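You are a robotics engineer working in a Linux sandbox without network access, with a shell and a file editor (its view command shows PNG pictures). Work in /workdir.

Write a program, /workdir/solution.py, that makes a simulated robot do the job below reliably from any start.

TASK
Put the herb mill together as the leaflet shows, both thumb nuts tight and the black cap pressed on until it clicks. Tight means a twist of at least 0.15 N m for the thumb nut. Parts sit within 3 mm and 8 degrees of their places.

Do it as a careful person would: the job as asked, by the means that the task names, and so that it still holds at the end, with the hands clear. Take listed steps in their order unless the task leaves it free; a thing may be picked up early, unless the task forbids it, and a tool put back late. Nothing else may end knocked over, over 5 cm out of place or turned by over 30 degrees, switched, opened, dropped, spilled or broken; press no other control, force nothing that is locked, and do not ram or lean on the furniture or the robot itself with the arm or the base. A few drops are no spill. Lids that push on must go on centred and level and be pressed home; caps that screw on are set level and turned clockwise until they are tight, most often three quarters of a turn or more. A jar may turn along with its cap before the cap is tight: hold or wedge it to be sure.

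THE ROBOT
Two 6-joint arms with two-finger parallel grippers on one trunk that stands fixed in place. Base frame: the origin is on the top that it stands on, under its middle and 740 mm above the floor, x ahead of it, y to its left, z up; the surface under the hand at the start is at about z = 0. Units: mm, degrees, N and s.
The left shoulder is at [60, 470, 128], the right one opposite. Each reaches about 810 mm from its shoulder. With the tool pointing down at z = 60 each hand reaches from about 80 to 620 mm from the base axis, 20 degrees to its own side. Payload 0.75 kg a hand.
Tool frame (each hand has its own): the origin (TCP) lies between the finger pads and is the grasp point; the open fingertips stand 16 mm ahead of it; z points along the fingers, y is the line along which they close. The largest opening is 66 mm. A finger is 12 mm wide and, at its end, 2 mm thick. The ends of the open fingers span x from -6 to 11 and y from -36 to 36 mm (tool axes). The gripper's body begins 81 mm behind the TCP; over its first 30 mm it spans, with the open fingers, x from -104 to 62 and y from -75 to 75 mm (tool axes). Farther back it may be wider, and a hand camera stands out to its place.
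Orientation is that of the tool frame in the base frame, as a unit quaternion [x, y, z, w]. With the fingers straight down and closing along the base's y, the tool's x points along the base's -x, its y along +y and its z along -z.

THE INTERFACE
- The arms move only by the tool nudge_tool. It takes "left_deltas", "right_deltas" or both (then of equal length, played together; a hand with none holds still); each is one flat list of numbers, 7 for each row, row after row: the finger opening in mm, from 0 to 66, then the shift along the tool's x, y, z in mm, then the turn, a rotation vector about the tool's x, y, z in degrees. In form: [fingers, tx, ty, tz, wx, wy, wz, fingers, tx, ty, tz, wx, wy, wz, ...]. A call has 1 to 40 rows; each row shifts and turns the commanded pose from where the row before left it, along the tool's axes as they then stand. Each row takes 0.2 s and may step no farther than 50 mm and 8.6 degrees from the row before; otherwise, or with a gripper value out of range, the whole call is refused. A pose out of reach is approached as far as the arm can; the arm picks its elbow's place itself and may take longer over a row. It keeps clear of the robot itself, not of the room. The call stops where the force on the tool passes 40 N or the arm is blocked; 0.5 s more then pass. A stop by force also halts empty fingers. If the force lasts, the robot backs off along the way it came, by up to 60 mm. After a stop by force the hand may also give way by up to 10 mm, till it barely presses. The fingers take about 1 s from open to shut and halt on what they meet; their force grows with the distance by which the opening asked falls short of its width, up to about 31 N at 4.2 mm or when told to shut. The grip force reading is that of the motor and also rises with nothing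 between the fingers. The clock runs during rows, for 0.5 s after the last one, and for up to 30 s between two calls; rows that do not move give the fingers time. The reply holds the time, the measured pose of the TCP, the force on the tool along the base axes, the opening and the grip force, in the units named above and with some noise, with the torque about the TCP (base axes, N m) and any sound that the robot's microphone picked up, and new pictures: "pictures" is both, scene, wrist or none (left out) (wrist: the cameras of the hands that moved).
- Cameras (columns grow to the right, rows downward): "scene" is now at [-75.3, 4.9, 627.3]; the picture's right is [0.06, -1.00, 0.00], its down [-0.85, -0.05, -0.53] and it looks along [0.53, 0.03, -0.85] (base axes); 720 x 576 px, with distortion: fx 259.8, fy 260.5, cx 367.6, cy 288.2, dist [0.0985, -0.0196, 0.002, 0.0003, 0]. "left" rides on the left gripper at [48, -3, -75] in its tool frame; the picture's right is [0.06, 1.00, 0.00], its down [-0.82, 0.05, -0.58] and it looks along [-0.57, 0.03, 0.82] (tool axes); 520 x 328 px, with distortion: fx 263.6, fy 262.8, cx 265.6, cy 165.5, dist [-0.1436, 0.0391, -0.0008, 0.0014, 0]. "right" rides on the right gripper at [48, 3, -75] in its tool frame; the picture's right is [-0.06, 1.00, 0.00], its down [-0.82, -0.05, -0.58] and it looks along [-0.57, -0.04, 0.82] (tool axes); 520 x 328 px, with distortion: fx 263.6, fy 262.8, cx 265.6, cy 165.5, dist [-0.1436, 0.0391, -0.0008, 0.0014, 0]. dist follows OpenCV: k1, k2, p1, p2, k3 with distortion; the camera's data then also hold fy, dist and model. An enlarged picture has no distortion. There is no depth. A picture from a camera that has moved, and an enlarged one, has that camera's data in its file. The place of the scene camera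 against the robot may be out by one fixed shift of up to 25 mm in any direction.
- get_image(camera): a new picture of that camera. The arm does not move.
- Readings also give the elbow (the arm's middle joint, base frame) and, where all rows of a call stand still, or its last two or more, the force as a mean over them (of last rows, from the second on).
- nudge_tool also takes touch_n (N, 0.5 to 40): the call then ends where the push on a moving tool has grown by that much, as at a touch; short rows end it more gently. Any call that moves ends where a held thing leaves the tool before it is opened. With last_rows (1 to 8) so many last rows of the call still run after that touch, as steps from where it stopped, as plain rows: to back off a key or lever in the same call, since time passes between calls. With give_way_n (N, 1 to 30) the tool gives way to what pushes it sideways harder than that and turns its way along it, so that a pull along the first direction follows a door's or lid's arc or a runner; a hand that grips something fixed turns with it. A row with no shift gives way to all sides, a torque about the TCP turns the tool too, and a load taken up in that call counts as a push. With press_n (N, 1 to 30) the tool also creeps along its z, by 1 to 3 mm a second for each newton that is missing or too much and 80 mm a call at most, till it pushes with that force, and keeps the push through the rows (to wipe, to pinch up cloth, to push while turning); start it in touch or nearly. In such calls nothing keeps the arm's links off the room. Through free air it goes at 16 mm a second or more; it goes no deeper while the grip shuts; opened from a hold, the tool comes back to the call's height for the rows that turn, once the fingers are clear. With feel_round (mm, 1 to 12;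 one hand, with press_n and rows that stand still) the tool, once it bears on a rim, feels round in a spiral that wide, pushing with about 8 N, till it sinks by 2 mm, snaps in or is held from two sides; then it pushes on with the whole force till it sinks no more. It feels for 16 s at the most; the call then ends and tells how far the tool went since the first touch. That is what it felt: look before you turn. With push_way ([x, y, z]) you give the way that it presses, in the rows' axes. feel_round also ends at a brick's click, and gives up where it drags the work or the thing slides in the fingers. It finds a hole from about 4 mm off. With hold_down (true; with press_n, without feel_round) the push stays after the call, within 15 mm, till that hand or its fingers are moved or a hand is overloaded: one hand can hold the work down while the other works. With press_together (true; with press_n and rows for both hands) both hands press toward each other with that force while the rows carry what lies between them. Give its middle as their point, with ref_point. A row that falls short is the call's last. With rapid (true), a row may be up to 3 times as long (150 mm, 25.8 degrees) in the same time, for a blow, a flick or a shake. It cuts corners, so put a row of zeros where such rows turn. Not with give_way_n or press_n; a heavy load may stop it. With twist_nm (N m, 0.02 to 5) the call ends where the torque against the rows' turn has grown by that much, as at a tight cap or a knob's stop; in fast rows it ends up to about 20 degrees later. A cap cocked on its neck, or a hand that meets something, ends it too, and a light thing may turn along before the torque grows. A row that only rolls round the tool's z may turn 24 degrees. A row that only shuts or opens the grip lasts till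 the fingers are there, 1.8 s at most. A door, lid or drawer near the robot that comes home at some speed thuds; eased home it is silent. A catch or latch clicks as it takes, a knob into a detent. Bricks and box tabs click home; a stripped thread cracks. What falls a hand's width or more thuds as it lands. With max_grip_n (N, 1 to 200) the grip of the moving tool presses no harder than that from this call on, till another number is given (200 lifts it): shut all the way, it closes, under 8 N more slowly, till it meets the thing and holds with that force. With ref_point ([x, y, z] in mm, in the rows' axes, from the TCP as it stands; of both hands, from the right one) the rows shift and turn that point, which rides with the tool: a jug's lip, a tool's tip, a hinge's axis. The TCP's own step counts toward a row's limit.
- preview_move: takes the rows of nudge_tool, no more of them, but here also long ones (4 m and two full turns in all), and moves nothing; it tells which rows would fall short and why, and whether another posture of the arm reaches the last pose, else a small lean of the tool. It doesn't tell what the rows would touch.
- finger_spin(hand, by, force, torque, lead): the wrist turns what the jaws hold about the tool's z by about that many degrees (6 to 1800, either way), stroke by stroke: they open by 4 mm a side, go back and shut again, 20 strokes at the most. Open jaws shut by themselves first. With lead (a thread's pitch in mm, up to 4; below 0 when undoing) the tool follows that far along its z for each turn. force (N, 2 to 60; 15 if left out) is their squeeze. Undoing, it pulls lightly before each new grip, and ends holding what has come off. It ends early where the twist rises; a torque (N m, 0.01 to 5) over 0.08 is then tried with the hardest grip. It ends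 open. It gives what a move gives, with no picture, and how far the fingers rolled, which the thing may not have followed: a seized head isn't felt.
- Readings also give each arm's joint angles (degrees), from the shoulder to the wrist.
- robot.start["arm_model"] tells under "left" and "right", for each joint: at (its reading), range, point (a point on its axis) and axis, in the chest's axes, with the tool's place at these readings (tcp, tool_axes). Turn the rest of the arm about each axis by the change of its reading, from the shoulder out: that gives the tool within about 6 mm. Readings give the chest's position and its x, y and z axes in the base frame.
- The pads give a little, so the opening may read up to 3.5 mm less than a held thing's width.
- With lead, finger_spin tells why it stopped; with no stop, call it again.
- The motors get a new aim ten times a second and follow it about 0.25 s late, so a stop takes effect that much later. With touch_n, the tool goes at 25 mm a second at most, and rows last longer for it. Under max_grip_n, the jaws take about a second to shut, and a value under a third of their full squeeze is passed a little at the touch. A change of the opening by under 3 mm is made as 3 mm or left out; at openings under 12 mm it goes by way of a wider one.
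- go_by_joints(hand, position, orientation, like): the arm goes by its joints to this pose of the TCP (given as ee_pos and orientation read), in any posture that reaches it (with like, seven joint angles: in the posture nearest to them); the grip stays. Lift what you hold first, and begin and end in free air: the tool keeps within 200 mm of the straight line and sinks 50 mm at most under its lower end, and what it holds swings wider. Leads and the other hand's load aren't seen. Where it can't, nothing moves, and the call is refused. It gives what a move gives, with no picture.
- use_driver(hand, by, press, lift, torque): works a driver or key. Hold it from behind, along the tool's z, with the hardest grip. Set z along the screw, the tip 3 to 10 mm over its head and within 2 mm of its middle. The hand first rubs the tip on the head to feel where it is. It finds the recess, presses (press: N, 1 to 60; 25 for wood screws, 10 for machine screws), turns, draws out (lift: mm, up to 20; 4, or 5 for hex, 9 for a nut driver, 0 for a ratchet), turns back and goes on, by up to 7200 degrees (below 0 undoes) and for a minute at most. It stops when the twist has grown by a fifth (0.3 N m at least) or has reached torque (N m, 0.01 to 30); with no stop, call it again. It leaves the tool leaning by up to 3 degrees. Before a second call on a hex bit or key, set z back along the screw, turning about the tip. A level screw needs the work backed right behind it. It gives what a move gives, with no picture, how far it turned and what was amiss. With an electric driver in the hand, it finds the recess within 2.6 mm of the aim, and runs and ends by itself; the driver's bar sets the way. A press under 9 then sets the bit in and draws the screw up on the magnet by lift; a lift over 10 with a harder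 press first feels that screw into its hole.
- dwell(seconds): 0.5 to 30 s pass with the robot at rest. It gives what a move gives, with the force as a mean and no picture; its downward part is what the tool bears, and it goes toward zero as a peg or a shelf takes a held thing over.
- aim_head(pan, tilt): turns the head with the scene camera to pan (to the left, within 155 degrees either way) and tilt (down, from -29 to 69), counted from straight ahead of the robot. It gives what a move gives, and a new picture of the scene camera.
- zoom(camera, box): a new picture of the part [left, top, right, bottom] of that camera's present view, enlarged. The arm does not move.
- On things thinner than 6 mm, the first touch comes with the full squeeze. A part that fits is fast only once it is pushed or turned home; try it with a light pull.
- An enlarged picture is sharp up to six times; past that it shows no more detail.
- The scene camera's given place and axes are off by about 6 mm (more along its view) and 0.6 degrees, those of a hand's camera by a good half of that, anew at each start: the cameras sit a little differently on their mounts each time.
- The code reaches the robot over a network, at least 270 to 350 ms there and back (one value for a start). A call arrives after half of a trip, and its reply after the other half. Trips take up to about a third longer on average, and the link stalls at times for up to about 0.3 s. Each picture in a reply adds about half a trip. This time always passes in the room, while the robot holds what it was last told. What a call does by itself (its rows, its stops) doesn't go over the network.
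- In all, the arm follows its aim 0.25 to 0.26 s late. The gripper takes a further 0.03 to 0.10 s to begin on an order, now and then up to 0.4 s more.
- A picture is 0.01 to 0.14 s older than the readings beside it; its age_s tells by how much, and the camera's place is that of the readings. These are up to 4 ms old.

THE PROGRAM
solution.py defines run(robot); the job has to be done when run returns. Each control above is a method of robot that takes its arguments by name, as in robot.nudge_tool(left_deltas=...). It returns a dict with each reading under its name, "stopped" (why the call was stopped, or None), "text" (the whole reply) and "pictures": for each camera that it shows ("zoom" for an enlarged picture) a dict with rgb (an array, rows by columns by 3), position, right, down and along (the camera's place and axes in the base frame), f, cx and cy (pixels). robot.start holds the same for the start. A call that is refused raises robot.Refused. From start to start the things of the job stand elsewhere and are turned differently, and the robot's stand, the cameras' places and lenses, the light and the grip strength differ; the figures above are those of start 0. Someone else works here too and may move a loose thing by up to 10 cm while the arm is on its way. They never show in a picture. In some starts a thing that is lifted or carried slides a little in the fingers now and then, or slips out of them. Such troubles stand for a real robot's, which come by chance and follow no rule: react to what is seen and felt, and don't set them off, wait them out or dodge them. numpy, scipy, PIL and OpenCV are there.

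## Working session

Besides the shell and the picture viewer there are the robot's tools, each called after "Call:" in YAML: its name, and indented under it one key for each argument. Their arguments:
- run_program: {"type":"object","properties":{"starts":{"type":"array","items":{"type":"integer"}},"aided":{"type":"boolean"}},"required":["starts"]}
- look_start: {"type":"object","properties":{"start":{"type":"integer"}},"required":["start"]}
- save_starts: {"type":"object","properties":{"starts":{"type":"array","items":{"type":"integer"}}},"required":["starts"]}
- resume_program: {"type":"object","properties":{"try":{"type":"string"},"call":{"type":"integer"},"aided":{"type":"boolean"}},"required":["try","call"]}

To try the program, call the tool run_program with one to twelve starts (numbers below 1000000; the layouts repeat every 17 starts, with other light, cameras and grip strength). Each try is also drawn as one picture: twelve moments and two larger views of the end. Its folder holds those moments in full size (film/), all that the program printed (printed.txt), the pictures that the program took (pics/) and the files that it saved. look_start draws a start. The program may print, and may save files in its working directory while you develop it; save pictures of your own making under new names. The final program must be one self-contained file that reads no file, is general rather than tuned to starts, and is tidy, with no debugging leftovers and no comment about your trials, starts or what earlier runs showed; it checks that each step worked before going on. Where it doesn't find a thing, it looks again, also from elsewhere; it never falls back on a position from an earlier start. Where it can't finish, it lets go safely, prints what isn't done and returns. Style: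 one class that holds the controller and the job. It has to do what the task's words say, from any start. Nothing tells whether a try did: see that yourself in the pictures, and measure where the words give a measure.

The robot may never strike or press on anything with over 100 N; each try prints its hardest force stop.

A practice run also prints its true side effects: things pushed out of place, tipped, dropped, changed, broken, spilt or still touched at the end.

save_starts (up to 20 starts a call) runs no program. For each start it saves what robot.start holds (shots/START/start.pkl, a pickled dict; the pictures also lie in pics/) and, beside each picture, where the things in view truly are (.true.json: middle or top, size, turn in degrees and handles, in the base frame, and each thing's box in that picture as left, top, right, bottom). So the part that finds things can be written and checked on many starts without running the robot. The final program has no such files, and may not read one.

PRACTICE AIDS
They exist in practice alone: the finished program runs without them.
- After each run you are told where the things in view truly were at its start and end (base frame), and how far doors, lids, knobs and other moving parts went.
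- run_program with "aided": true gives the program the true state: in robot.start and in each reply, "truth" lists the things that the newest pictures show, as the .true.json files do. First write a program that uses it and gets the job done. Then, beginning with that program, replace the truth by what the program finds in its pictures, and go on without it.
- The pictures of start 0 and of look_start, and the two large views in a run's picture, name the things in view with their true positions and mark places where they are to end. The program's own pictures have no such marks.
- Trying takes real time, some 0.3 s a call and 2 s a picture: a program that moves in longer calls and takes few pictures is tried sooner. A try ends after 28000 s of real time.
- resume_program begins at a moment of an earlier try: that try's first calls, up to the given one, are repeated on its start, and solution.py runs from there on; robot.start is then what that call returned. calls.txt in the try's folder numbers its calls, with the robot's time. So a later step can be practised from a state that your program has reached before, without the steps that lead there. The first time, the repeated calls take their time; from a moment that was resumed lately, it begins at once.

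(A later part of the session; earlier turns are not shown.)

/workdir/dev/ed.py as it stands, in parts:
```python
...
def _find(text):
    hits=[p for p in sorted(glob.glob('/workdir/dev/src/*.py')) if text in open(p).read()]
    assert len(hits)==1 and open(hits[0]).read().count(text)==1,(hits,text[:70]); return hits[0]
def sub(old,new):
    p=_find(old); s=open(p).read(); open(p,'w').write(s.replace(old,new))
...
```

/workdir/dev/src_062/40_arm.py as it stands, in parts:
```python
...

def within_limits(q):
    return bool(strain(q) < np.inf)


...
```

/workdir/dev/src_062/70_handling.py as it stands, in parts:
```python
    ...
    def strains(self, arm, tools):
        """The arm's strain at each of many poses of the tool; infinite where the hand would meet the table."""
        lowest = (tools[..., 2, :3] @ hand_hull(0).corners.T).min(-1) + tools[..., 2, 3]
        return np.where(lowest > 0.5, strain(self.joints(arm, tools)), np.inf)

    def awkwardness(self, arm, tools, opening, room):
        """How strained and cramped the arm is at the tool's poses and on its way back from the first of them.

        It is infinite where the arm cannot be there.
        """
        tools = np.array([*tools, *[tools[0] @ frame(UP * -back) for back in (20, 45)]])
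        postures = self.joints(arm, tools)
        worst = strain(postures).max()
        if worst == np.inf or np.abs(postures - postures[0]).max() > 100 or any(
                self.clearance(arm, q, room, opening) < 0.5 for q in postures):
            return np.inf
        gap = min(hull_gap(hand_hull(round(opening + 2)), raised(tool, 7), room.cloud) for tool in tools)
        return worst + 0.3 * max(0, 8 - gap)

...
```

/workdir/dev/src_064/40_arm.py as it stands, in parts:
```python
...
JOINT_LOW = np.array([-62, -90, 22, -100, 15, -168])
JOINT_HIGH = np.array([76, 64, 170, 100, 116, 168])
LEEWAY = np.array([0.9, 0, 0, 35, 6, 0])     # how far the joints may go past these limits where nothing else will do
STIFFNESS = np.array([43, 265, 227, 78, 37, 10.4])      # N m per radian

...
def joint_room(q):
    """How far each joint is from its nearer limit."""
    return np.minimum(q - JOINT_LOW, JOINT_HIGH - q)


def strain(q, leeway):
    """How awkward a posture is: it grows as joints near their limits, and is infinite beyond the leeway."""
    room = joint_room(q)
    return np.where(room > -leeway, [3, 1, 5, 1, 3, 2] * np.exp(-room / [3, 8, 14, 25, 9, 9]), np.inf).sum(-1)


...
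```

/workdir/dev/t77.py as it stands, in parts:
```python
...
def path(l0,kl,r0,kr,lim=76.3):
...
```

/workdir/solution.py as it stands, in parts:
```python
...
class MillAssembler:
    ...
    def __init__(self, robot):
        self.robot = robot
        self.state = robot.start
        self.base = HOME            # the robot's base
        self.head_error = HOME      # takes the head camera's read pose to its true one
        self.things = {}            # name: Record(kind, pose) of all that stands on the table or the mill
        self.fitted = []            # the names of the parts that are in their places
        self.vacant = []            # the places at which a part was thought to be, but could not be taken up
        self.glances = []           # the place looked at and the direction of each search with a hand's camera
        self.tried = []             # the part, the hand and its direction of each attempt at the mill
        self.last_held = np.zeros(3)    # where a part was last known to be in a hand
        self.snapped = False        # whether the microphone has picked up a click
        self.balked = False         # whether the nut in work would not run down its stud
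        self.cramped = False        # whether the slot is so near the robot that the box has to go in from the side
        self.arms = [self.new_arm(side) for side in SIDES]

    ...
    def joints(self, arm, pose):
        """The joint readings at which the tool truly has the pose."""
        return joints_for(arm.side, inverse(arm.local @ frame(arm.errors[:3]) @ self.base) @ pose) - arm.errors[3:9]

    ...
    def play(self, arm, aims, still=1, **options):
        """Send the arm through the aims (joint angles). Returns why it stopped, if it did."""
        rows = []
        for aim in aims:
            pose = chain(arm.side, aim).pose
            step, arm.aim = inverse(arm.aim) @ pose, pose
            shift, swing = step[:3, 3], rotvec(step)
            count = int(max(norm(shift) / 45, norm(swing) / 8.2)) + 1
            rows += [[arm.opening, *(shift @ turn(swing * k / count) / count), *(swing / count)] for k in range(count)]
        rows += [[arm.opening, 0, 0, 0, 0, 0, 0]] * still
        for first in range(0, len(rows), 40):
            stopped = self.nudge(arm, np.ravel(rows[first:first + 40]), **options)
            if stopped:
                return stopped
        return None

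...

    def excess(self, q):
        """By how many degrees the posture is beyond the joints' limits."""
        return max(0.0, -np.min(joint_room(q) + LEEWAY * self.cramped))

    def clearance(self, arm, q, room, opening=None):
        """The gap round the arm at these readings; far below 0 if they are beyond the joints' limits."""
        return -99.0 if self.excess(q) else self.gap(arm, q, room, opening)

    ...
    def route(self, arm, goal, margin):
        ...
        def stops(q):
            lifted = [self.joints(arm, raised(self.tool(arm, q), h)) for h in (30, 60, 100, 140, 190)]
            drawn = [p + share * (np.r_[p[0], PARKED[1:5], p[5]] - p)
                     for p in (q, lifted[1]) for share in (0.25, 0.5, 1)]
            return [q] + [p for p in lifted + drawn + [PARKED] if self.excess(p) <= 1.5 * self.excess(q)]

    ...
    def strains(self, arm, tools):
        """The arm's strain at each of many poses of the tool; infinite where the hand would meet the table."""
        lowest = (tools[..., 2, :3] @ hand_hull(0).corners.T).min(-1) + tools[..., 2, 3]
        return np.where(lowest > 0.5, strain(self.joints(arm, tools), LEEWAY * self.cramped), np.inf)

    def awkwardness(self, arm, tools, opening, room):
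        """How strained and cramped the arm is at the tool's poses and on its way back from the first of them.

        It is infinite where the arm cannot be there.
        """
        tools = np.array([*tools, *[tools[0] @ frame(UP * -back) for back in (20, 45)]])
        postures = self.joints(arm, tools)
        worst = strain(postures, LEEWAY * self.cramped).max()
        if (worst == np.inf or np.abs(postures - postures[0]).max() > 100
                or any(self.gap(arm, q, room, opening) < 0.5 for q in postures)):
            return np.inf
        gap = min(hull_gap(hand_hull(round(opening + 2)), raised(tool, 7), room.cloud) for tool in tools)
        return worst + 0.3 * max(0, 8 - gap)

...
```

```bash
cd /workdir/dev; cp -r src src_067; cp src_062/20_shapes.py src_062/40_arm.py src_062/60_finding.py src_062/85_rest.py src/; cat > /tmp/e1.py <<'E'
import sys; sys.path.insert(0,'/workdir/dev')
from ed import *
sub("        self.cramped = False        # whether the slot is so near the robot that the box has to go in from the side\n","")
sub("""        for aim in aims:
            aim[0] = min(aim[0], JOINT_HIGH[0] + LEEWAY[0])     # the robot lets its shoulders turn no farther inward
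""","""        for aim in aims:
            aim[0] = min(aim[0], SHOULDER_STOP)
""")
sub('''    def excess(self, q):
        """By how many degrees the posture is beyond the joints' limits."""
        return max(0.0, -np.min(joint_room(q) + LEEWAY * self.cramped))

''','')
sub("return -99.0 if self.excess(q) else","return -99.0 if excess(q) else")
sub("if self.excess(p) <= 1.5 * self.excess(q)]","if excess(p) <= 1.5 * excess(q)]")
sub('''def within_limits(q):
    return bool(strain(q) < np.inf)
''','''def excess(q):
    """By how many degrees a posture is beyond the joints' limits."""
    return max(0.0, np.max(JOINT_LOW - q), np.max(q - JOINT_HIGH))
''')
sub("JOINT_HIGH = np.array([76, 64, 170, 100, 116, 168])\n","JOINT_HIGH = np.array([76, 64, 170, 100, 116, 168])\nSHOULDER_STOP = 76.9        # the robot refuses to turn a shoulder farther toward its trunk\n")
sub("strain(self.joints(arm, tools), LEEWAY * self.cramped)","strain(self.joints(arm, tools))")
sub("strain(postures, LEEWAY * self.cramped)","strain(postures)")
E
python3 /tmp/e1.py; grep -n "cramped\|LEEWAY\|within_limits\|joint_room" src/*.py; diff -r src_062 src; python3 build.py final; wc -l ../solution.py; python3 -m pyflakes ../solution.py; awk 'length>120' ../solution.py | wc -l
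```

```text
src/20_shapes.py:241:            cramped = max(0, 6 - hull_gap(hand_hull(opening + 2), raised(pose, 5), cloud))
src/20_shapes.py:242:            usable.append(Record(pose=pose, width=width, opening=opening, cost=cost + 0.5 * cramped))
src/70_handling.py:10:        """How strained and cramped the arm is at the tool's poses and on its way back from the first of them.
diff -r src_062/40_arm.py src/40_arm.py
9a10
> SHOULDER_STOP = 76.9        # the robot refuses to turn a shoulder farther toward its trunk
48,49c49,51
< def within_limits(q):
<     return bool(strain(q) < np.inf)
---
> def excess(q):
>     """By how many degrees a posture is beyond the joints' limits."""
>     return max(0.0, np.max(JOINT_LOW - q), np.max(q - JOINT_HIGH))
diff -r src_062/50_controller.py src/50_controller.py
142a143,144
>         for aim in aims:
>             aim[0] = min(aim[0], SHOULDER_STOP)
207a210,213
>         """The gap round the arm at these readings; far below 0 if they are beyond the joints' limits."""
>         return -99.0 if excess(q) else self.gap(arm, q, room, opening)
> 
>     def gap(self, arm, q, room, opening=None):
212,213d217
<         if not within_limits(q):
<             return -99.0
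239c243
<         ends = [Record(q=q, at=self.tool(arm, q)[:3, 3], gap=self.clearance(arm, q, room)) for q in (arm.q, goal)]
---
>         ends = [Record(q=q, at=self.tool(arm, q)[:3, 3], gap=self.gap(arm, q, room)) for q in (arm.q, goal)]
245c249
<                 checked[key] = all(self.clearance(arm, q, room) > min(
---
>                 checked[key] = all(self.gap(arm, q, room) > min(
254c258
<             return [q] + [p for p in lifted + drawn + [PARKED] if within_limits(p)]
---
>             return [q] + [p for p in lifted + drawn + [PARKED] if excess(p) <= 1.5 * excess(q)]
269c273
<         if arm.adrift and self.clearance(arm, arm.q, self.surroundings()) > 15:
---
>         if arm.adrift and self.gap(arm, arm.q, self.surroundings()) > 15:
diff -r src_062/70_handling.py src/70_handling.py
17,18c17,18
<         if worst == np.inf or np.abs(postures - postures[0]).max() > 100 or any(
<                 self.clearance(arm, q, room, opening) < 0.5 for q in postures):
---
>         if (worst == np.inf or np.abs(postures - postures[0]).max() > 100
>                 or any(self.gap(arm, q, room, opening) < 0.5 for q in postures)):
diff -r src_062/90_run.py src/90_run.py
18c18
<         if self.clearance(arm, arm.q, room) < 15:
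---
>         if self.gap(arm, arm.q, room) < 15:
21c21
<         least = min(self.clearance(arm, arm.q, room), 8) - 1
---
>         least = min(self.gap(arm, arm.q, room), 8) - 1
2143 ../solution.py
17
python3.13: No module named pyflakes
```

```bash
cd /workdir/dev; cat src/60_finding.py src/90_run.py
```

```text
    # ------------------------------------------------------ finding parts

    def survey(self, fallen=False):
        """Find the leaflet and the loose parts, if need be the fallen ones too, with the head's camera."""
        for arm in self.arms:
            self.park(arm)
        if "leaflet" not in self.things:
            self.find_leaflet()
        corners = [(x, y * side, z) for x, y in ((-50, 340), (170, 520), (640, 520)) for side in (1, -1) for z in (0, 70)]
        tiles = self.panorama(None, carry(self.base, corners), 3, 2)
        fine = mosaic(tiles, 1000)
        for name in self.loose():
            if self.things[name].pose[2, 3] < 45 and not self.recognise(fine, name, 4):
                del self.things[name]
        self.search(mosaic(tiles, 450), fine, self.base[:2, 3] + [-40, -520], self.base[:2, 3] + [620, 520], fallen)

    def find_leaflet(self):
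        close = self.look(None, block(100, 380, -330, 380, 0, 270).reshape(-1, 3), 0)
        stances = [upright([0, 0, 0], yaw) for yaw in range(-24, 25, 4)]
        found = max((refine(close, "leaflet", pose, [], (15, 15, 1, 0.2, 0.2, 5), (14, 10, 7, 5, 3, 2)) for pose in
                     candidates(mosaic([close], 200), "leaflet", np.array([170, -180]), np.array([400, 220]), stances, 6)),
                    key=lambda trial: trial.quality)
        if found.quality < 0.6:
            raise Trouble("the leaflet's stand was not found, so the hands cannot keep clear of it")
        self.things["leaflet"] = found

    def loose(self):
        return [name for name in self.things if name in KIND and name not in self.fitted]

    def missing(self):
        held = [arm.held.name for arm in self.arms if arm.held]
        return [name for name in KIND if name not in self.things and name not in held]

    def recognise(self, view, name, reach):
        """Whether a thing shows at about its known place; the place is updated."""
        thing = self.things[name]
        others = self.in_the_way(view, thing.pose[:3, 3], [name])
        found = refine(view, thing.kind, polish(view, thing.kind, thing.pose, reach, 3, others).pose, others,
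                       reaches=(3, 2, 2, 1.5))
        if found.share > 0.4 and found.quality > LIKENESS[thing.kind] - 0.05:
            thing.pose = raised(found.pose, (thing.pose - found.pose)[2, 3])
        return found.share < 0.4 or found.quality > LIKENESS[thing.kind] - 0.05

    def search(self, coarse, fine, low, high, fallen, level=0.0, slack=0.0):
        """Look for all that is missing at a level between two corners, in two scales of one picture."""
        cover(coarse, carry(self.base, TRUNK[TRUNK[:, 2] < 170]), 12)
        for shape, pose in fine.screens:
            cover(coarse, carry(pose, surface(shape, 2)), 2)
        for thing in self.things.values():
            cover(coarse, carry(thing.pose, CLOUDS[thing.kind]), SPACING[thing.kind])
        by_hand = bool(fine.screens)
        spread = (6, 6, 2.5 if by_hand else 0.6, *[3 if by_hand and fallen else 0.3] * 2, 6)
        for name in self.missing():
            kind, found, room = KIND[name], [], self.surroundings()
            for stance in stances(kind) if fallen and name in ORDER else [HOME]:
                rough = []
                poses = [upright(UP * level, yaw) @ stance for yaw in range(0, period(kind, stance) or 1, 12)]
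                for pose in candidates(coarse, kind, low, high, poses, 16):
                    pose = pose if level else self.grounded(pose, fine.pose[:3, 3])
                    rough.append(polish(fine, kind, pose, 6, 8, self.in_the_way(fine, pose[:3, 3])))
                for start in sorted(rough, key=lambda trial: -trial.score)[:5]:
                    others = self.in_the_way(fine, start.pose[:3, 3])
                    trial = refine(fine, kind, start.pose, others, spread,
                                   (7, 5, 3, 2, 2, 1.5) if by_hand else (3, 2, 2, 1.5))
                    seen, trial.pose = trial.pose, raised(trial.pose, (start.pose - trial.pose)[2, 3])
                    cloud = carry(trial.pose, CLOUDS[kind])
                    inside = (room.tree.query(cloud)[0] < 3) & (cloud[:, 2] > cloud[:, 2].min() + 3.5)
                    if inside.mean() < 0.12:
                        trial.evidence = evidence(fine, kind, seen, others)
                        if stance is HOME or trial.evidence > EVIDENCE[kind]:
                            found.append(trial)
            if self.decide(name, found, slack):
                cover(coarse, carry(self.things[name].pose, CLOUDS[kind]), SPACING[kind])

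    def decide(self, name, trials, slack=0.0):
        """Take a part to be where a fit is good, in the pose with most evidence there. Returns whether there is one.

        A fit may fall short of the part's usual likeness by the slack.
        """
        def good(trial, allowed):
            doubts = sum(norm(trial.pose[:3, 3] - place) < 8 for place in self.vacant)
            return trial.share > 0.45 and trial.quality > LIKENESS[trial.kind] + 0.08 * doubts - allowed

        middle = CLOUDS[KIND[name]].mean(0)
        rivals = [trial for trial, sure in product(trials, trials) if good(sure, slack) and good(trial, slack + 0.08)
                  and norm(carry(trial.pose, middle) - carry(sure.pose, middle)) < 6]
        if rivals:
            self.things[name] = max(rivals, key=lambda trial: trial.evidence)
        return bool(rivals)

    @staticmethod
    def grounded(pose, eye):
        """The pose, moved toward the eye up onto the mill's foot if it stands there."""
        higher = frame((eye - pose[:3, 3]) * FLOOR / eye[2]) @ pose
        return higher if -78 < higher[0, 3] < 56 and abs(higher[1, 3]) < 56 else pose

    def search_mill(self, name):
        """Look for a part in its place on the mill and over it; it may be askew there, or upside down."""
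        self.things.pop(name, None)
        kind, view = KIND[name], self.orient(None)
        others, middle, found = [(self.assembly(), HOME)], frame(UP * CLOUDS[kind][:, 2].max() / 2), []
        shifts = np.concatenate([grid(3, 1.5) + UP * rise for rise in np.arange(0, SEATS[kind][1][0] + 3, 1.5)])
        places = np.unique([seat.pose[:3, 3] for seat in self.seats(name)], axis=0)
        for tilt in (0, 9, 18, 180):
            rough = []
            for place, way, yaw in product(places, range(0, 360 if tilt % 180 else 1, 30), range(0, PERIOD.get(kind, 1), 8)):
                axes = turn(turn(UP * way) @ LEFT * tilt) @ turn(UP * yaw)
                pose = frame(place) @ middle @ frame(axes=axes) @ inverse(middle)
                scores = sweep(view, view.pose, SHAPES[kind], pose, shifts, 2, others, 150)
                rough += [(scores[k], frame(shifts[k]) @ pose) for k in np.argsort(-scores)[:3]]
            found += [refine(view, kind, pose, others, (1.5, 1.5, 2, 5, 5, 5))
                      for _, pose in sorted(rough, key=lambda trial: -trial[0])[:6]]
        for trial in found:
            trial.evidence = evidence(view, kind, trial.pose, others)
        self.decide(name, found)

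    def search_slot(self, name):
        """Look how deep the box is in its slot, if it is there."""
        view, others = self.orient(None, carry(slot(-10), CLOUDS["box"])), [(self.assembly(), HOME)]
        rough, shifts = [], grid(3, 1)
        for depth, yaw in product(range(-8, 89, 6), (-4, 0, 4)):
            pose = slot(depth) @ upright([0, 0, 0], yaw)
            scores = sweep(view, view.pose, SHAPES["box"], pose, shifts, 2, others, 150)
            rough.append((scores.max(), frame(shifts[scores.argmax()]) @ pose))
        found = max((refine(view, "box", pose, others, (2, 1.5, 1, 1, 2, 2)) for _, pose in
                     sorted(rough, key=lambda trial: -trial[0])[:6]), key=lambda trial: trial.quality)
        self.things.pop(name, None)
        if found.quality > 0.68:
            self.things[name] = found

    def search_by_hand(self, point, reach, fallen, slack):
        """Look for all that is missing round a point, at its level, with a hand's camera. Returns whether it could."""
        def blind(q):
            eye = (self.tool(arm, q) @ arm.mount)[:3, 3]
            spots = point + grid(reach, reach / 4) + UP * 8
            unseen = hidden(self.assembly(), eye, spots) | hidden(SHAPES["leaflet"], *(
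                carry(inverse(self.things["leaflet"].pose), p) for p in (eye, spots)))
            steep = unit(eye - point)[2] > 0.92     # from straight above, a part looks much the same either way up
            stale = sum(norm(point - place) < 25 and unit(eye - point) @ way > 0.87 for place, way in self.glances)
            return unseen.mean() + 0.03 * strain(q) + 0.1 * steep + 0.25 * stale

        for arm in self.arms[::1 if point[1] >= 0 else -1]:
            postures = [q for q in self.vantages(arm, point, 150 + 1.5 * max(reach, 60), (-30, -15, 0, 15, 30), 25)
                        if self.tool(arm, q)[2, 3] > point[2] + 125]
            if postures:
                self.park(self.other(arm))
                self.set_fingers(arm, 66)
                self.travel(arm, min(postures, key=blind))
                view = self.look(arm, point + grid(reach, reach), 15)
                self.glances.append((point, unit(view.pose[:3, 3] - point)))
                self.search(mosaic([view], 190), view, point[:2] - reach, point[:2] + reach, fallen, point[2], slack)
                return True
        return False

    def examine(self, name):
        """Look from close by at a part on the table, if need be from two sides, to tell for sure how it lies."""
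        thing = self.things.pop(name)
        cloud = carry(thing.pose, CLOUDS[thing.kind])
        middle = cloud.mean(0) * [1, 1, 0]
        reach = 15 + norm(cloud[:, :2] - middle[:2]).max()
        for slack in (0.04, 0.12):
            if cloud[:, 2].min() > 12 or not self.search_by_hand(middle, reach, True, slack):
                self.things[name] = thing
            if name in self.things:
                return
        self.vacant.append(thing.pose[:3, 3])

    def find_all(self, fallen=False):
        """Look for the missing parts with the hands' cameras: round the mill first, then all over the table."""
        near = [((100, 50, 0), 100), ((100, -50, 0), 100), ((0, 110, 0), 100), ((0, -110, 0), 100)]
        if fallen:
            near += [((0, y, PLATE), 52) for y in (40, -40)]
            near += [(carry(thing.pose, UP * REST_TOP), 60) for thing in self.things.values() if thing.kind == "rest"]
        far = [(np.r_[self.base[:2, 3] + (x, y), 0], 100)
               for x in (380, 220, 530, 60) for y in (100, -100, 280, -280, 440, -440)]
        for spots in (near, far):
            for spot, reach in sorted(spots, key=lambda entry: norm(entry[0] - self.last_held)):
                sought = [name for name in self.missing() if name in ORDER]
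                if sought:
                    self.search_by_hand(np.array(spot, float), reach, fallen, 0.03 * fallen)
                for name in sought:
                    if fallen and name in self.things:
                        self.examine(name)

    # ------------------------------------------------------ the whole job

    def put_back(self, arm):
        """Put the held part on a free spot of the table, or else where it was taken from."""
        held = arm.held
        self.lift(arm)
        grasp = Record(pose=inverse(held.pose), opening=held.grasp.opening, cost=0)
        stops = [seat_at(upright(spot, yaw) @ stance @ twin, cost=rank / 10 + slant(stance) / 10)
                 for stance in resting(held.kind, held.origin) for rank, spot in enumerate(self.free_spots(held.name)[:60])
                 for yaw in range(0, 360 if period(held.kind, stance) else 1, 30) for twin in twins(held.kind)]
        poses = [hold.seat.pose for hold in self.holds(held.name, stops, [grasp]) if hold.arm is arm]
        self.put_down(arm, poses[0] if poses else held.origin)

    def withdraw(self, arm):
        """Draw the empty hand back from what it is near, and raise it over all that may lie on the table."""
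        room = self.surroundings()
        if self.gap(arm, arm.q, room) < 15:
            self.let_go(arm, min(self.width(arm) + 6, 66) if arm.opening < self.width(arm) - 1.5 else arm.opening)
        start, path = self.tool(arm), []
        least = min(self.gap(arm, arm.q, room), 8) - 1
        for rise in range(10, round(150 - start[2, 3]), 10):
            path.append(self.joints(arm, raised(start, rise)))
            if self.clearance(arm, path[-1], room) < least:
                path.pop()
                break
        if path:
            self.follow(arm, path, free=False)

    def clear_hands(self):
        """Put down whatever is held, and park both arms."""
        for arm in self.arms:
            if arm.held and self.width(arm) < arm.held.grasp.width / 2:
                arm.held = None
            for _ in range(3):
                if arm.held:
                    with suppress(Trouble):
                        self.put_back(arm)
            if arm.held:
                self.let_go(arm, arm.held.grasp.opening)
            if np.abs(arm.q - PARKED).max() > 4:
                self.withdraw(arm)
                self.park(arm)

    def take_stock(self, name):
        """Find all loose parts anew, and see whether the one in work has come to sit in its place."""
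        self.clear_hands()
        pose = self.things[name].pose if name in self.things else None
        if name == "box" and (pose is None or in_slot(pose, -10)):
            self.search_slot(name)
        elif pose is None or pose[2, 3] > 45:
            self.search_mill(name)
        known = dict(self.things)
        self.survey(fallen=True)
        for part in self.loose():
            if part in ORDER and self.things[part] is not known.get(part) or part == name != "box":
                self.examine(part)
        self.find_all(fallen=True)
        if name in self.things and KIND[name] not in ("nut", "box") and (name != "cap" or self.snapped):
            pose = self.things[name].pose
            seat = min((seat.pose for seat in self.seats(name)), key=lambda seat: norm(difference(pose, seat)))
            if norm((pose - seat)[:3, 3]) < 5:
                with suppress(Trouble):
                    self.confirm(None, name, seat)

    def persist(self, task, step):
        """Carry out a step, starting it afresh where something goes wrong."""
        hopeless = 0
        for attempt in range(ATTEMPTS):
            try:
                return step(attempt > 0)
            except (Trouble, self.robot.Refused, ValueError, LookupError) as trouble:
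                print(f"Attempt {attempt + 1} to {task} failed: {trouble}.")
                hopeless += isinstance(trouble, Stuck)
                if hopeless == 3:
                    break
        raise Trouble(f"it was not possible to {task}")

    def prepare(self, again):
        """Find the mill and the parts, and get to know the arms."""
        if "mill" not in self.things:
            self.find_mill()
        elif again:
            self.clear_hands()
        self.survey()
        for arm in self.arms:
            if len(arm.sightings) < 4:
                self.calibrate(arm)
                self.park(arm)
        self.find_all()

    def fit_part(self, name, again):
        if again or name not in self.things:
            self.take_stock(name)
        if name not in self.things:
            raise Stuck(f"the {name} is nowhere to be seen")
        if name not in self.fitted:
            {"nut": self.screw_on, "cap": self.press_on, "box": self.slide_in}.get(KIND[name], self.set_on)(name)

    def assemble(self):
        self.persist("find the mill and its parts", self.prepare)
        for name in ORDER:
            self.persist(f"fit the {name}", partial(self.fit_part, name))
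        self.persist("point the crank as in the leaflet", self.point_crank)

    def work(self):
        try:
            self.assemble()
            print("The herb mill is put together.")
        except Trouble as trouble:
            undone = [name for name in ORDER if name not in self.fitted]
            print(f"Giving up: {trouble}. Parts not fitted: {', '.join(undone) or 'none'}.")
        with suppress(Trouble, self.robot.Refused):
            self.clear_hands()


def run(robot):
    MillAssembler(robot).work()
```

```bash
cd /workdir/dev; cat src/70_handling.py src/80_job.py
```

```text
    # ----------------------------------------------------------- planning

    def strains(self, arm, tools):
        """The arm's strain at each of many poses of the tool; infinite where the hand would meet the table."""
        lowest = (tools[..., 2, :3] @ hand_hull(0).corners.T).min(-1) + tools[..., 2, 3]
        return np.where(lowest > 0.5, strain(self.joints(arm, tools)), np.inf)

    def awkwardness(self, arm, tools, opening, room):
        """How strained and cramped the arm is at the tool's poses and on its way back from the first of them.

        It is infinite where the arm cannot be there.
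        """
        tools = np.array([*tools, *[tools[0] @ frame(UP * -back) for back in (20, 45)]])
        postures = self.joints(arm, tools)
        worst = strain(postures).max()
        if (worst == np.inf or np.abs(postures - postures[0]).max() > 100
                or any(self.gap(arm, q, room, opening) < 0.5 for q in postures)):
            return np.inf
        gap = min(hull_gap(hand_hull(round(opening + 2)), raised(tool, 7), room.cloud) for tool in tools)
        return worst + 0.3 * max(0, 8 - gap)

    def misgiving(self, name, arm, tool):
        """A cost for holding the hand much as it was held in earlier attempts at this part."""
        return 2 * sum(tried.name == name and tried.side == arm.side and tried.way @ tool[:3, 2] > 0.94
                       for tried in self.tried)

    def holds(self, name, seats, choices):
        """The hands and grasps that can have a part at one of the seats, each with its best seat; the best first.

        A seat has the part's pose there, the poses that it passes on its way in, and a cost.
        """
        room, found = self.surroundings([name]), []
        poses, costs = np.array([(seat.pose, *seat.passes) for seat in seats]), np.array([seat.cost for seat in seats])
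        for arm, grasp in product(self.arms, choices if seats else ()):
            tools, best = poses @ grasp.pose, Record(cost=np.inf)
            bounds = 2 * self.strains(arm, tools).max(1) + costs + grasp.cost
            for k in np.argsort(bounds):
                if bounds[k] >= best.cost:
                    break
                cost = (2 * self.awkwardness(arm, tools[k], grasp.opening, room) + costs[k] + grasp.cost
                        + self.misgiving(name, arm, tools[k, 0]))
                if cost < best.cost:
                    best = Record(arm=arm, grasp=grasp, seat=seats[k], cost=cost)
            if best.cost < np.inf:
                found.append(best)
        return sorted(found, key=lambda hold: hold.cost)

    def best_hold(self, name, holds, pose, room):
        """The best of the holds that also suits the part in this pose, or in one just like it; or None."""
        if not holds:
            return None
        starts, best = pose @ twins(KIND[name]), Record(cost=np.inf)
        tools = starts @ np.array([[hold.grasp.pose] for hold in holds])
        bounds = np.where([[hold.arm is self.arms[0]] for hold in holds], *[self.strains(arm, tools) for arm in self.arms])
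        bounds += [[hold.cost] for hold in holds]
        for k in np.argsort(bounds, None):
            if bounds.flat[k] >= best.cost:
                break
            hold, start = holds[k // len(starts)], starts[k % len(starts)]
            tool, opening = start @ hold.grasp.pose, hold.grasp.opening
            cost = (hold.cost + self.awkwardness(hold.arm, [tool], opening, room)
                    + 0.7 * max(0, 4 - hull_gap(hand_hull(round(opening)), tool, room.cloud)))
            if cost < best.cost:
                best = Record(arm=hold.arm, grasp=hold.grasp, start=start, seat=hold.seat, cost=cost)
        return best if best.cost < np.inf else None

    def seats(self, name):
        """The poses that a part may have in its place, each with those that it passes on the way."""
        kind = KIND[name]
        height, gates = SEATS[kind]
        taken = [self.things[other].pose[1, 3] for other in self.fitted if KIND[other] == "nut"]
        places = [y for y in (STUD_Y, -STUD_Y) if y not in taken] if kind == "nut" else [0]
        swing = {"nut": STROKE / 2, "crank": 33}.get(kind, 0)
        yaws = {"hopper": (90, -90), "crank": (-90,)}.get(kind, range(0, 360, 15))
        return [seat_at(upright([0, y, height], yaw), upright([0, y, self.over(name)], yaw),
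                        *[upright([0, y, height], yaw + way * swing) for way in (1, -1) if swing])
                for y, yaw in product(places, yaws)]

    @staticmethod
    def over(name):
        """The height at which a part is brought over its place."""
        height, gates = SEATS[KIND[name]]
        return max(height + gates[0], SPINDLE_TOP * (name == "hopper")) + 14

    def free_spots(self, name):
        """Places on the table with room for a part, the handiest for both arms first."""
        room, radius = self.surroundings([name]), norm(CLOUDS[KIND[name]][:, :2]).max()
        low = cKDTree(room.cloud[room.cloud[:, 2] < 130, :2])
        spots = carry(self.base, [(x, y, 0) for x in range(140, 531, 30) for y in range(-390, 391, 30)])
        gaps = low.query(spots[:, :2])[0] - radius
        reach = np.max([norm(spots - carry(self.base, SHOULDER * [1, sign, 0])) for sign in (1, -1)], 0)
        return [spots[k] for k in np.argsort(reach - 2 * np.minimum(gaps, 45)) if gaps[k] > 18]

    def stops(self, name, holds, stance):
        """Seats on the table, in the stance and well spread, from which one of the holds can take a part up."""
        room, found, used = self.surroundings([name]), [], []
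        for spot in self.free_spots(name):
            if len(used) == 16 or any(norm(spot - other) < 15 + 7 * len(used) for other in used):
                continue
            poses = [upright(spot, yaw) @ stance for yaw in range(0, 360 if period(KIND[name], stance) else 1, 30)]
            plans = [plan for plan in (self.best_hold(name, holds, pose, room) for pose in poses) if plan]
            found += [seat_at(twin, cost=plan.cost + slant(stance) / 10)
                      for plan in plans for twin in plan.start @ twins(KIND[name])]
            if plans:
                used.append(spot)
        return found

    def plan_relay(self, name, holds):
        """The best way to put a part down anew, so that one of the holds can follow at once or after more such moves."""
        kind, start = KIND[name], self.things[name].pose
        fallen = slant(start) > 20 or kind == "spindle"
        for _ in range(4 if fallen else 2):
            stops = [stop for stance in resting(kind, start) for stop in self.stops(name, holds, stance)]
            holds = self.holds(name, stops, grasps(kind, fallen))
            plan = self.best_hold(name, holds, start, self.surroundings([name]))
            if plan:
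                return plan
        self.vacant.append(self.things.pop(name).pose[:3, 3])       # something else may have been taken for it
        raise Stuck(f"no hand can bring the {name} to its place")

    # ---------------------------------------------------- taking and putting

    def inspect(self, arm, name, reach):
        """Measure the pose of a part that stands before the hand."""
        thing = self.things[name]
        view = self.look(arm, carry(thing.pose, CLOUDS[thing.kind]), reach + 5)
        others = self.in_the_way(view, thing.pose[:3, 3], [name])
        found = refine(view, thing.kind, polish(view, thing.kind, thing.pose, reach, reach, others).pose, others,
                       (3, 3, 2, 0.6, 0.6, 3), (9, 7, 5, 4, 3, 2, 1.5))
        if found.quality < LIKENESS[thing.kind] - 0.2:
            self.vacant.append(self.things.pop(name).pose[:3, 3])
            raise Trouble(f"the {name} is not where it was")
        error = thing.pose[2, 3] - found.pose[2, 3]     # the part's height is known better than the hand's
        thing.pose, arm.local = raised(found.pose, error), raised(arm.local, error)

    def approach(self, name, plan):
        """Bring the open fingers round a part with the planned hand and grasp."""
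        arm, grasp, thing = plan.arm, plan.grasp, self.things[name]
        self.park(self.other(arm))
        self.set_fingers(arm, grasp.opening)
        self.travel(arm, thing.pose @ grasp.pose @ frame(UP * -45))
        self.inspect(arm, name, 14)
        self.slide(arm, thing.pose @ grasp.pose @ frame(UP * -18))
        self.inspect(arm, name, 4)
        self.slide(arm, thing.pose @ grasp.pose, 4)
        self.settle(arm, thing.pose @ grasp.pose, UP * 12, 1.0, 1.0)

    def grasp(self, name, plan):
        arm, grasp, thing = plan.arm, plan.grasp, self.things[name]
        self.approach(name, plan)
        self.set_fingers(arm, 0)
        if not -4.5 < self.width(arm) - grasp.width < 2:
            self.let_go(arm, grasp.opening)
            raise Trouble(f"the fingers missed the {name}")
        in_hand = inverse(self.tool(arm)) @ thing.pose
        in_hand[1, 3] -= carry(in_hand @ grasp.pose, UP * 12)[1]
        arm.held = Record(name=name, kind=thing.kind, pose=in_hand, grasp=grasp, origin=thing.pose)
        del self.things[name]

    def lift(self, arm):
        """Raise the held part; it is first drawn off the spindle, out of the slot or from under the mill's plate."""
        pose, tool, rise = self.load(arm), self.tool(arm), 25
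        if arm.held.kind == "box" and in_slot(pose, -10):
            self.bring(arm, frame(AHEAD * (slot(-12) - pose)[0, 3]) @ pose, free=False)
        elif norm(pose[:2, 3]) < 25 and pose[2, 3] > 40:
            rise = max(rise, self.over(arm.held.name) - pose[2, 3])
        elif carry(pose, CLOUDS[arm.held.kind])[:, 2].min() < 12:
            room = self.surroundings()

            def space(shift):
                return min(self.clearance(arm, self.joints(arm, frame(shift + UP * h) @ tool), room) for h in (12, 25, 45))

            if space(0) < 5:
                aside = max((turn(UP * way) @ AHEAD * 20 for way in range(0, 360, 30)),
                            key=lambda shift: space(shift) + space(shift / 2))
                self.slide(arm, raised(tool, 4), 2, free=False)
                self.slide(arm, frame(aside + UP * 5) @ tool, 4, free=False)
        self.slide(arm, raised(self.tool(arm), rise), 4, free=False)

    def load(self, arm):
        """The pose of the part in the hand."""
        return self.tool(arm) @ arm.held.pose

    def regard(self, arm):
        """Measure how the part lies in the fingers. Returns whether it shows there."""
        held, tool, pose = arm.held, self.tool(arm), self.load(arm)
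        grip = tool @ frame(UP * 12, turn([90, 0, 0]))
        for slip, swing in ((5, 14), (26, 40)):
            view = self.look(arm, carry(pose, CLOUDS[held.kind]), slip + 2)
            others = view.screens + ([(self.assembly(), HOME)] if norm(pose[:2, 3]) < 110 else [])
            found = refine(view, held.kind, pose, others, (1.5, 1.5, 0.5, 0.5, 0.5, 1), (14, 9, 7, 5, 3, 2, 1.5), grip)
            for plane, reach, turns in [(grip, slip, swing)] + [(pose, 2, 32)] * (held.kind in ("crank", "hopper")):
                moved = refine(view, held.kind, polish(view, held.kind, pose, reach, turns, others, plane).pose, others,
                               (2, 2, 0.5, 1, 1, 4), (9, 7, 5, 3, 2, 1.5), plane)
                far = norm((moved.pose - pose)[:3, 3]) > 12
                if moved.quality > max(found.quality + 0.04, far * (LIKENESS[held.kind] - 0.1)):
                    found = moved
            if found.quality > LIKENESS[held.kind] - 0.05:
                break
        shows = found.quality > LIKENESS[held.kind] - 0.25
        if shows:
            held.pose = inverse(tool) @ found.pose
        return shows

    def bring(self, arm, pose, step=4.0, **options):
        self.slide(arm, pose @ inverse(arm.held.pose), step, **options)

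    def let_go(self, arm, opening):
        """Open the fingers and draw the hand back; what it held stays where it is."""
        if arm.held:
            self.things[arm.held.name] = Record(kind=arm.held.kind, pose=self.load(arm))
        arm.held = None
        self.set_fingers(arm, opening)
        self.slide(arm, self.tool(arm) @ frame(UP * -45), 5, free=False)

    def put_down(self, arm, pose):
        """Set the held part down on the table."""
        name = arm.held.name
        self.travel(arm, raised(pose, 25) @ inverse(arm.held.pose))
        self.regard(arm)
        self.bring(arm, raised(pose, -3), 3, free=False)
        self.let_go(arm, arm.held.grasp.opening)
        self.things[name].pose = frame((self.things[name].pose - pose)[:3, 3] * [1, 1, 0]) @ pose
        self.inspect(arm, name, 8)

    def take(self, name, plan):
        self.things[name].pose = plan.start
        self.grasp(name, plan)
        self.lift(plan.arm)
        self.regard(plan.arm)

    def fetch(self, name, seats, choices):
        """Take up a part so that it can go to one of the seats, passing it on by the table if need be."""
        endings = self.holds(name, seats, choices)
        for _ in range(5):
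            plan = self.best_hold(name, endings, self.things[name].pose, self.surroundings([name]))
            if plan:
                self.take(name, plan)
                self.tried.append(Record(name=name, side=plan.arm.side, way=(plan.seat.pose @ plan.grasp.pose)[:3, 2]))
                return plan
            plan = self.plan_relay(name, endings)
            self.take(name, plan)
            self.put_down(plan.arm, plan.seat.pose)
        raise Stuck(f"no hand can bring the {name} to its place")

    # ------------------------------------------------------- at the mill

    def assembly(self):
        return merged([(SHAPES[self.things[name].kind], self.things[name].pose) for name in ["mill", *self.fitted]])

    def orient(self, arm, *points):
        """Take a picture of the mill and of the points, and correct the arm's idea of its place from it."""
        points = [block(-54, 54, -76, 76, 67, 67).reshape(-1, 3), UP[None] * 175, *points]
        solids = [(SHAPES[self.things[name].kind], self.things[name].pose) for name in self.loose()
                  if norm(self.things[name].pose[:2, 3]) < 110]
        if arm and arm.held:
            points.append(carry(self.load(arm), CLOUDS[arm.held.kind]))
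            solids.append((SHAPES[arm.held.kind], self.load(arm)))
        view = self.look(arm, np.concatenate(points), 4)
        found = resect(view, view.pose, self.assembly(), 4, view.screens + solids, (2, 0.5))
        if found.quality > 0.5:
            if arm:
                arm.local = shifted(HOME, difference(found.pose @ inverse(view.pose) @ arm.local, HOME))
                view.screens = [(view.screens[0][0], self.tool(arm))]
            view.pose = found.pose
        return view

    def check_load(self, arm):
        """Measure the held part against the mill."""
        self.orient(arm)
        if not self.regard(arm):
            raise Trouble(f"the {arm.held.name} does not show in the fingers")

    def height(self, arm, seat):
        """How far the held part is above the seat."""
        return self.load(arm)[2, 3] - seat[2, 3]

    def bear(self, arm, force, path=(), **options):
        """Have the robot press straight down with the force, while the arm follows the path."""
        aims = [q + joints_for(arm.side, arm.aim) - arm.q for q in path]
        self.play(arm, aims, 4, press_n=force, push_way=(-arm.aim[2, :3]).tolist(), **options)
        self.take_up_aim(arm)

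    def wiggle(self, arm, seat, angle):
        """Turn the held part to and fro about its axis while it bears down, and end at the seat's heading."""
        level = raised(seat, self.height(arm, seat))
        poses = [self.tool(arm)] + [level @ upright([0, 0, 0], way * angle) @ inverse(arm.held.pose)
                                    for way in (0, 1, 0, -1, 0)]
        self.bear(arm, 3, [q for a, b in zip(poses, poses[1:]) for q in self.line(arm, a, b, 1.5)])

    def sinking(self, arm):
        """How the held part moves for a degree of the shoulder."""
        return self.base[:3, :3] @ jacobian(arm.side, arm.q + arm.errors[3:9], arm.held.pose[:3, 3])[:3, 1]

    def line_up(self, arm, pose):
        """Hold the part just clear of the pose, where the shoulder alone can lower it there."""
        way = self.sinking(arm)
        over = frame(4 * way / way[2]) @ pose
        self.bring(arm, over, free=False)
        self.check_load(arm)
        self.settle(arm, over @ inverse(arm.held.pose), arm.held.pose[:3, 3], 0.5, 1.5)

    def descend(self, arm, height, force):
        """Lower the held part with the shoulder alone, so that the other joints stay put, and press on."""
        shoulder, aim = np.eye(6)[1], joints_for(arm.side, arm.aim)
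        end = arm.q + shoulder * (height - self.load(arm)[2, 3]) / self.sinking(arm)[2]
        step = shoulder * (end + self.lag(arm, end, shoulder) - aim)
        aims = [aim + step * k / 6 for k in range(1, 7)]
        if self.play(arm, aims + [aims[-1], aims[-1] + self.give(arm, UP * -force)]):
            self.take_up_aim(arm)

    def enter(self, arm, seat, gate, tactics):
        """Lower the held part past the height above its seat at which it has to find a hole or a pin.

        Where it stays on the rim, the tactics are tried in turn: to feel round, or to wiggle by an angle.
        """
        for _ in range(4):
            self.line_up(arm, raised(seat, gate))
            self.descend(arm, seat[2, 3] + gate - 2.5, 3)
            for tactic in tactics:
                if self.height(arm, seat) < gate - 2.5:
                    return
                if tactic == "feel":
                    self.bear(arm, 4, feel_round=3)
                else:
                    self.wiggle(arm, seat, tactic)
            if self.height(arm, seat) < gate - 2.5:
                return
        raise Trouble(f"the {arm.held.name} does not find its way onto the mill")

    def confirm(self, arm, name, seat):
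        """Look at a part that was let go of, and count it as fitted if it sits in its place."""
        view, thing = self.orient(arm, carry(seat, CLOUDS[KIND[name]])), self.things[name]
        others = view.screens + [(self.assembly(), HOME)]
        sags = (0, 4, 8) if name == "crank" else (0,)      # the crank hangs in its play until the cap is on
        found = max((refine(view, thing.kind, seat @ frame(axes=turn([0, sag, 0])), others, (0.6, 0.6, 3, 3, 3, 3),
                            (12, 9, 7, 5, 4, 3, 2, 1.5)) for sag in sags), key=lambda trial: trial.quality)
        thing.pose = found.pose
        miss = difference(found.pose, seat)
        if found.quality < 0.5 or norm(miss[:3]) > 2.5 + max(sags) / 6 or norm(miss[3:]) > 5 + max(sags):
            raise Trouble(f"the {name} does not sit in its place")
        thing.pose = found.pose if name == "crank" else seat
        self.fitted.append(name)

    def carry_over(self, name, choices):
        """Take a part and hold it over its place."""
        plan = self.fetch(name, self.seats(name), choices)
        arm, seat = plan.arm, plan.seat.pose
        self.travel(arm, raised(seat, self.over(name) - seat[2, 3]) @ inverse(arm.held.pose))
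        self.orient(arm)
        return arm, seat

    def set_on(self, name):
        """Bring a part over the mill and lower it onto its seat."""
        arm, seat = self.carry_over(name, grasps(KIND[name]))
        gates = SEATS[KIND[name]][1]
        for gate in gates:
            last = {"hopper": ("feel", 2.5), "crank": (15, 33)}.get(name) if gate == gates[-1] else None
            self.enter(arm, seat, gate, last or ("feel",))
        self.bring(arm, raised(seat, -1), 3, push=UP * -4)
        for angle in {"hopper": (2.5, 2.5), "crank": (15, 33, 33)}.get(name, (8, 8)):
            if self.height(arm, seat) > 2.3:
                self.wiggle(arm, seat, angle)
        if name == "crank" and self.height(arm, seat) > 5:      # the other parts slide home by their weight
            raise Trouble("the crank sticks on the spindle")
        self.follow(arm, [arm.q], free=False)
        self.let_go(arm, arm.held.grasp.opening)
        self.confirm(arm, name, seat)

    # ------------------------------------------------------ the thumb nuts

    def roll(self, arm, rows, **options):
        """Play rows of finger opening, shift along the fingers and roll about them. Returns why it stopped."""
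        for opening, shift, angle in rows:
            arm.opening, arm.aim = opening, arm.aim @ upright(UP * shift, angle)
        return self.nudge(arm, np.ravel([(opening, 0, 0, shift, 0, 0, angle) for opening, shift, angle in rows]),
                          **options)

    def start_thread(self, arm, seat):
        """Set the held nut on the middle of its stud and give it a first turn."""
        top = raised(seat, SEATS["nut"][1][0]) @ upright([0, 0, 0], STROKE / 2)
        for _ in range(4):
            self.line_up(arm, raised(top, 2))
            self.descend(arm, top[2, 3] - 0.5, 3)
            if norm((self.load(arm) - top)[:2, 3]) < 2:
                self.roll(arm, [(0, 0, STROKE / 4)] * 4)
                self.things[arm.held.name], arm.held = Record(kind="nut", pose=top), None
                return
        raise Trouble(f"the {arm.held.name} could not be set on its stud")

    def straddle(self, arm, name, seat, grasp, stroke=STROKE):
        """Hold the open fingers round the nut, ready for a stroke. Returns its height above the seat."""
        self.set_fingers(arm, grasp.width + 6)
        view = self.orient(arm)
        others = view.screens + [(self.assembly(), HOME)]
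        found = max((refine(view, "nut", raised(seat, rise), others, (0.7, 0.7, 8, 2, 2, 0), (9, 7, 5, 4, 3, 2, 1.5))
                     for rise in (-3, 0, 3, 6)), key=lambda trial: trial.quality)
        self.things[name].pose, height = found.pose, found.pose[2, 3] - seat[2, 3]
        if found.quality < 0.55 or slant(found.pose) > 6 or norm((found.pose - seat)[:2, 3]) > 1.2 or not -2.5 < height < 9.5:
            raise Trouble(f"the {name} does not sit right on its stud")
        self.settle(arm, raised(seat, height + 0.5) @ upright([0, 0, 0], stroke / 2) @ grasp.pose, UP * 12, 1.5, 1.2)
        self.follow(arm, [arm.q], free=False)
        return height

    def run_down(self, arm, name, seat, grasp):
        """Turn the nut down in short strokes, with a light grip that slips once it is seated."""
        back, forth = ([(opening, 0, 0)] + [(opening, 0, way * STROKE / 2)] * 2 + [(opening, 0, 0)]
                       for opening, way in ((grasp.width + 6, -1), (grasp.width - 2.4, 1)))
        pressing = [(0, 0, 0), (0, 4, 0), (0, 0, STROKE / 2), (0, 0, STROKE / 2), (0, -4, 0)]
        heights = [np.inf] * 6
        while True:
            height = self.straddle(arm, name, seat, grasp)
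            if height < 0.5 or height < 1.5 and height > heights[-2] - 0.4:
                return
            if height > heights[-6] - 0.5:
                raise Trouble(f"the {name} does not run down its stud")
            heights.append(height)
            stroke = pressing if height > 5.6 else forth
            self.roll(arm, stroke + (back + stroke) * 3)
            if 1.3 < height <= 5.6:
                self.roll(arm, (back + stroke) * 5)

    def tighten(self, arm, name, seat, grasp):
        """Turn the nut slowly with the full grip until it has twice withstood the twist."""
        withstood = 0
        for _ in range(24):
            self.straddle(arm, name, seat, grasp, 24)
            stopped = self.roll(arm, [(0, 0, 0)] * 2 + [(0, 0, 3)] * 8, twist_nm=TWIST)
            withstood = withstood + 1 if "torque" in (stopped or "") else 0
            if stopped:
                self.set_fingers(arm, grasp.width + 6)
                self.take_up_aim(arm)
            if withstood == 2:
                return
        raise Trouble(f"the {name} does not get tight")

    def screw_on(self, name):
        """Set a nut on a free stud, and turn it tight.

        One that sits on a stud already is left there, unless it is still high up and would not go down.
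        """
        choices, pose = [grasp for grasp in grasps("nut") if slant(grasp.pose) > 179], self.things[name].pose
        near = [seat for seat in self.seats(name)
                if norm((pose - seat.pose)[:3, 3]) < (5 if self.balked else 10) and slant(pose) < 9]
        self.balked = False
        if near:
            plan = self.holds(name, near, choices)[0]
            arm, seat, grasp = plan.arm, plan.seat.pose, plan.grasp
            self.things[name].pose = raised(seat, np.clip(pose[2, 3] - seat[2, 3], 2, 6))
            self.approach(name, plan)
        else:
            arm, seat = self.carry_over(name, choices)
            grasp = arm.held.grasp
            self.start_thread(arm, seat)
        self.balked = True
        self.run_down(arm, name, seat, grasp)
        self.balked = False
        self.tighten(arm, name, seat, grasp)
        self.let_go(arm, grasp.width + 6)
        self.confirm(arm, name, seat)
```

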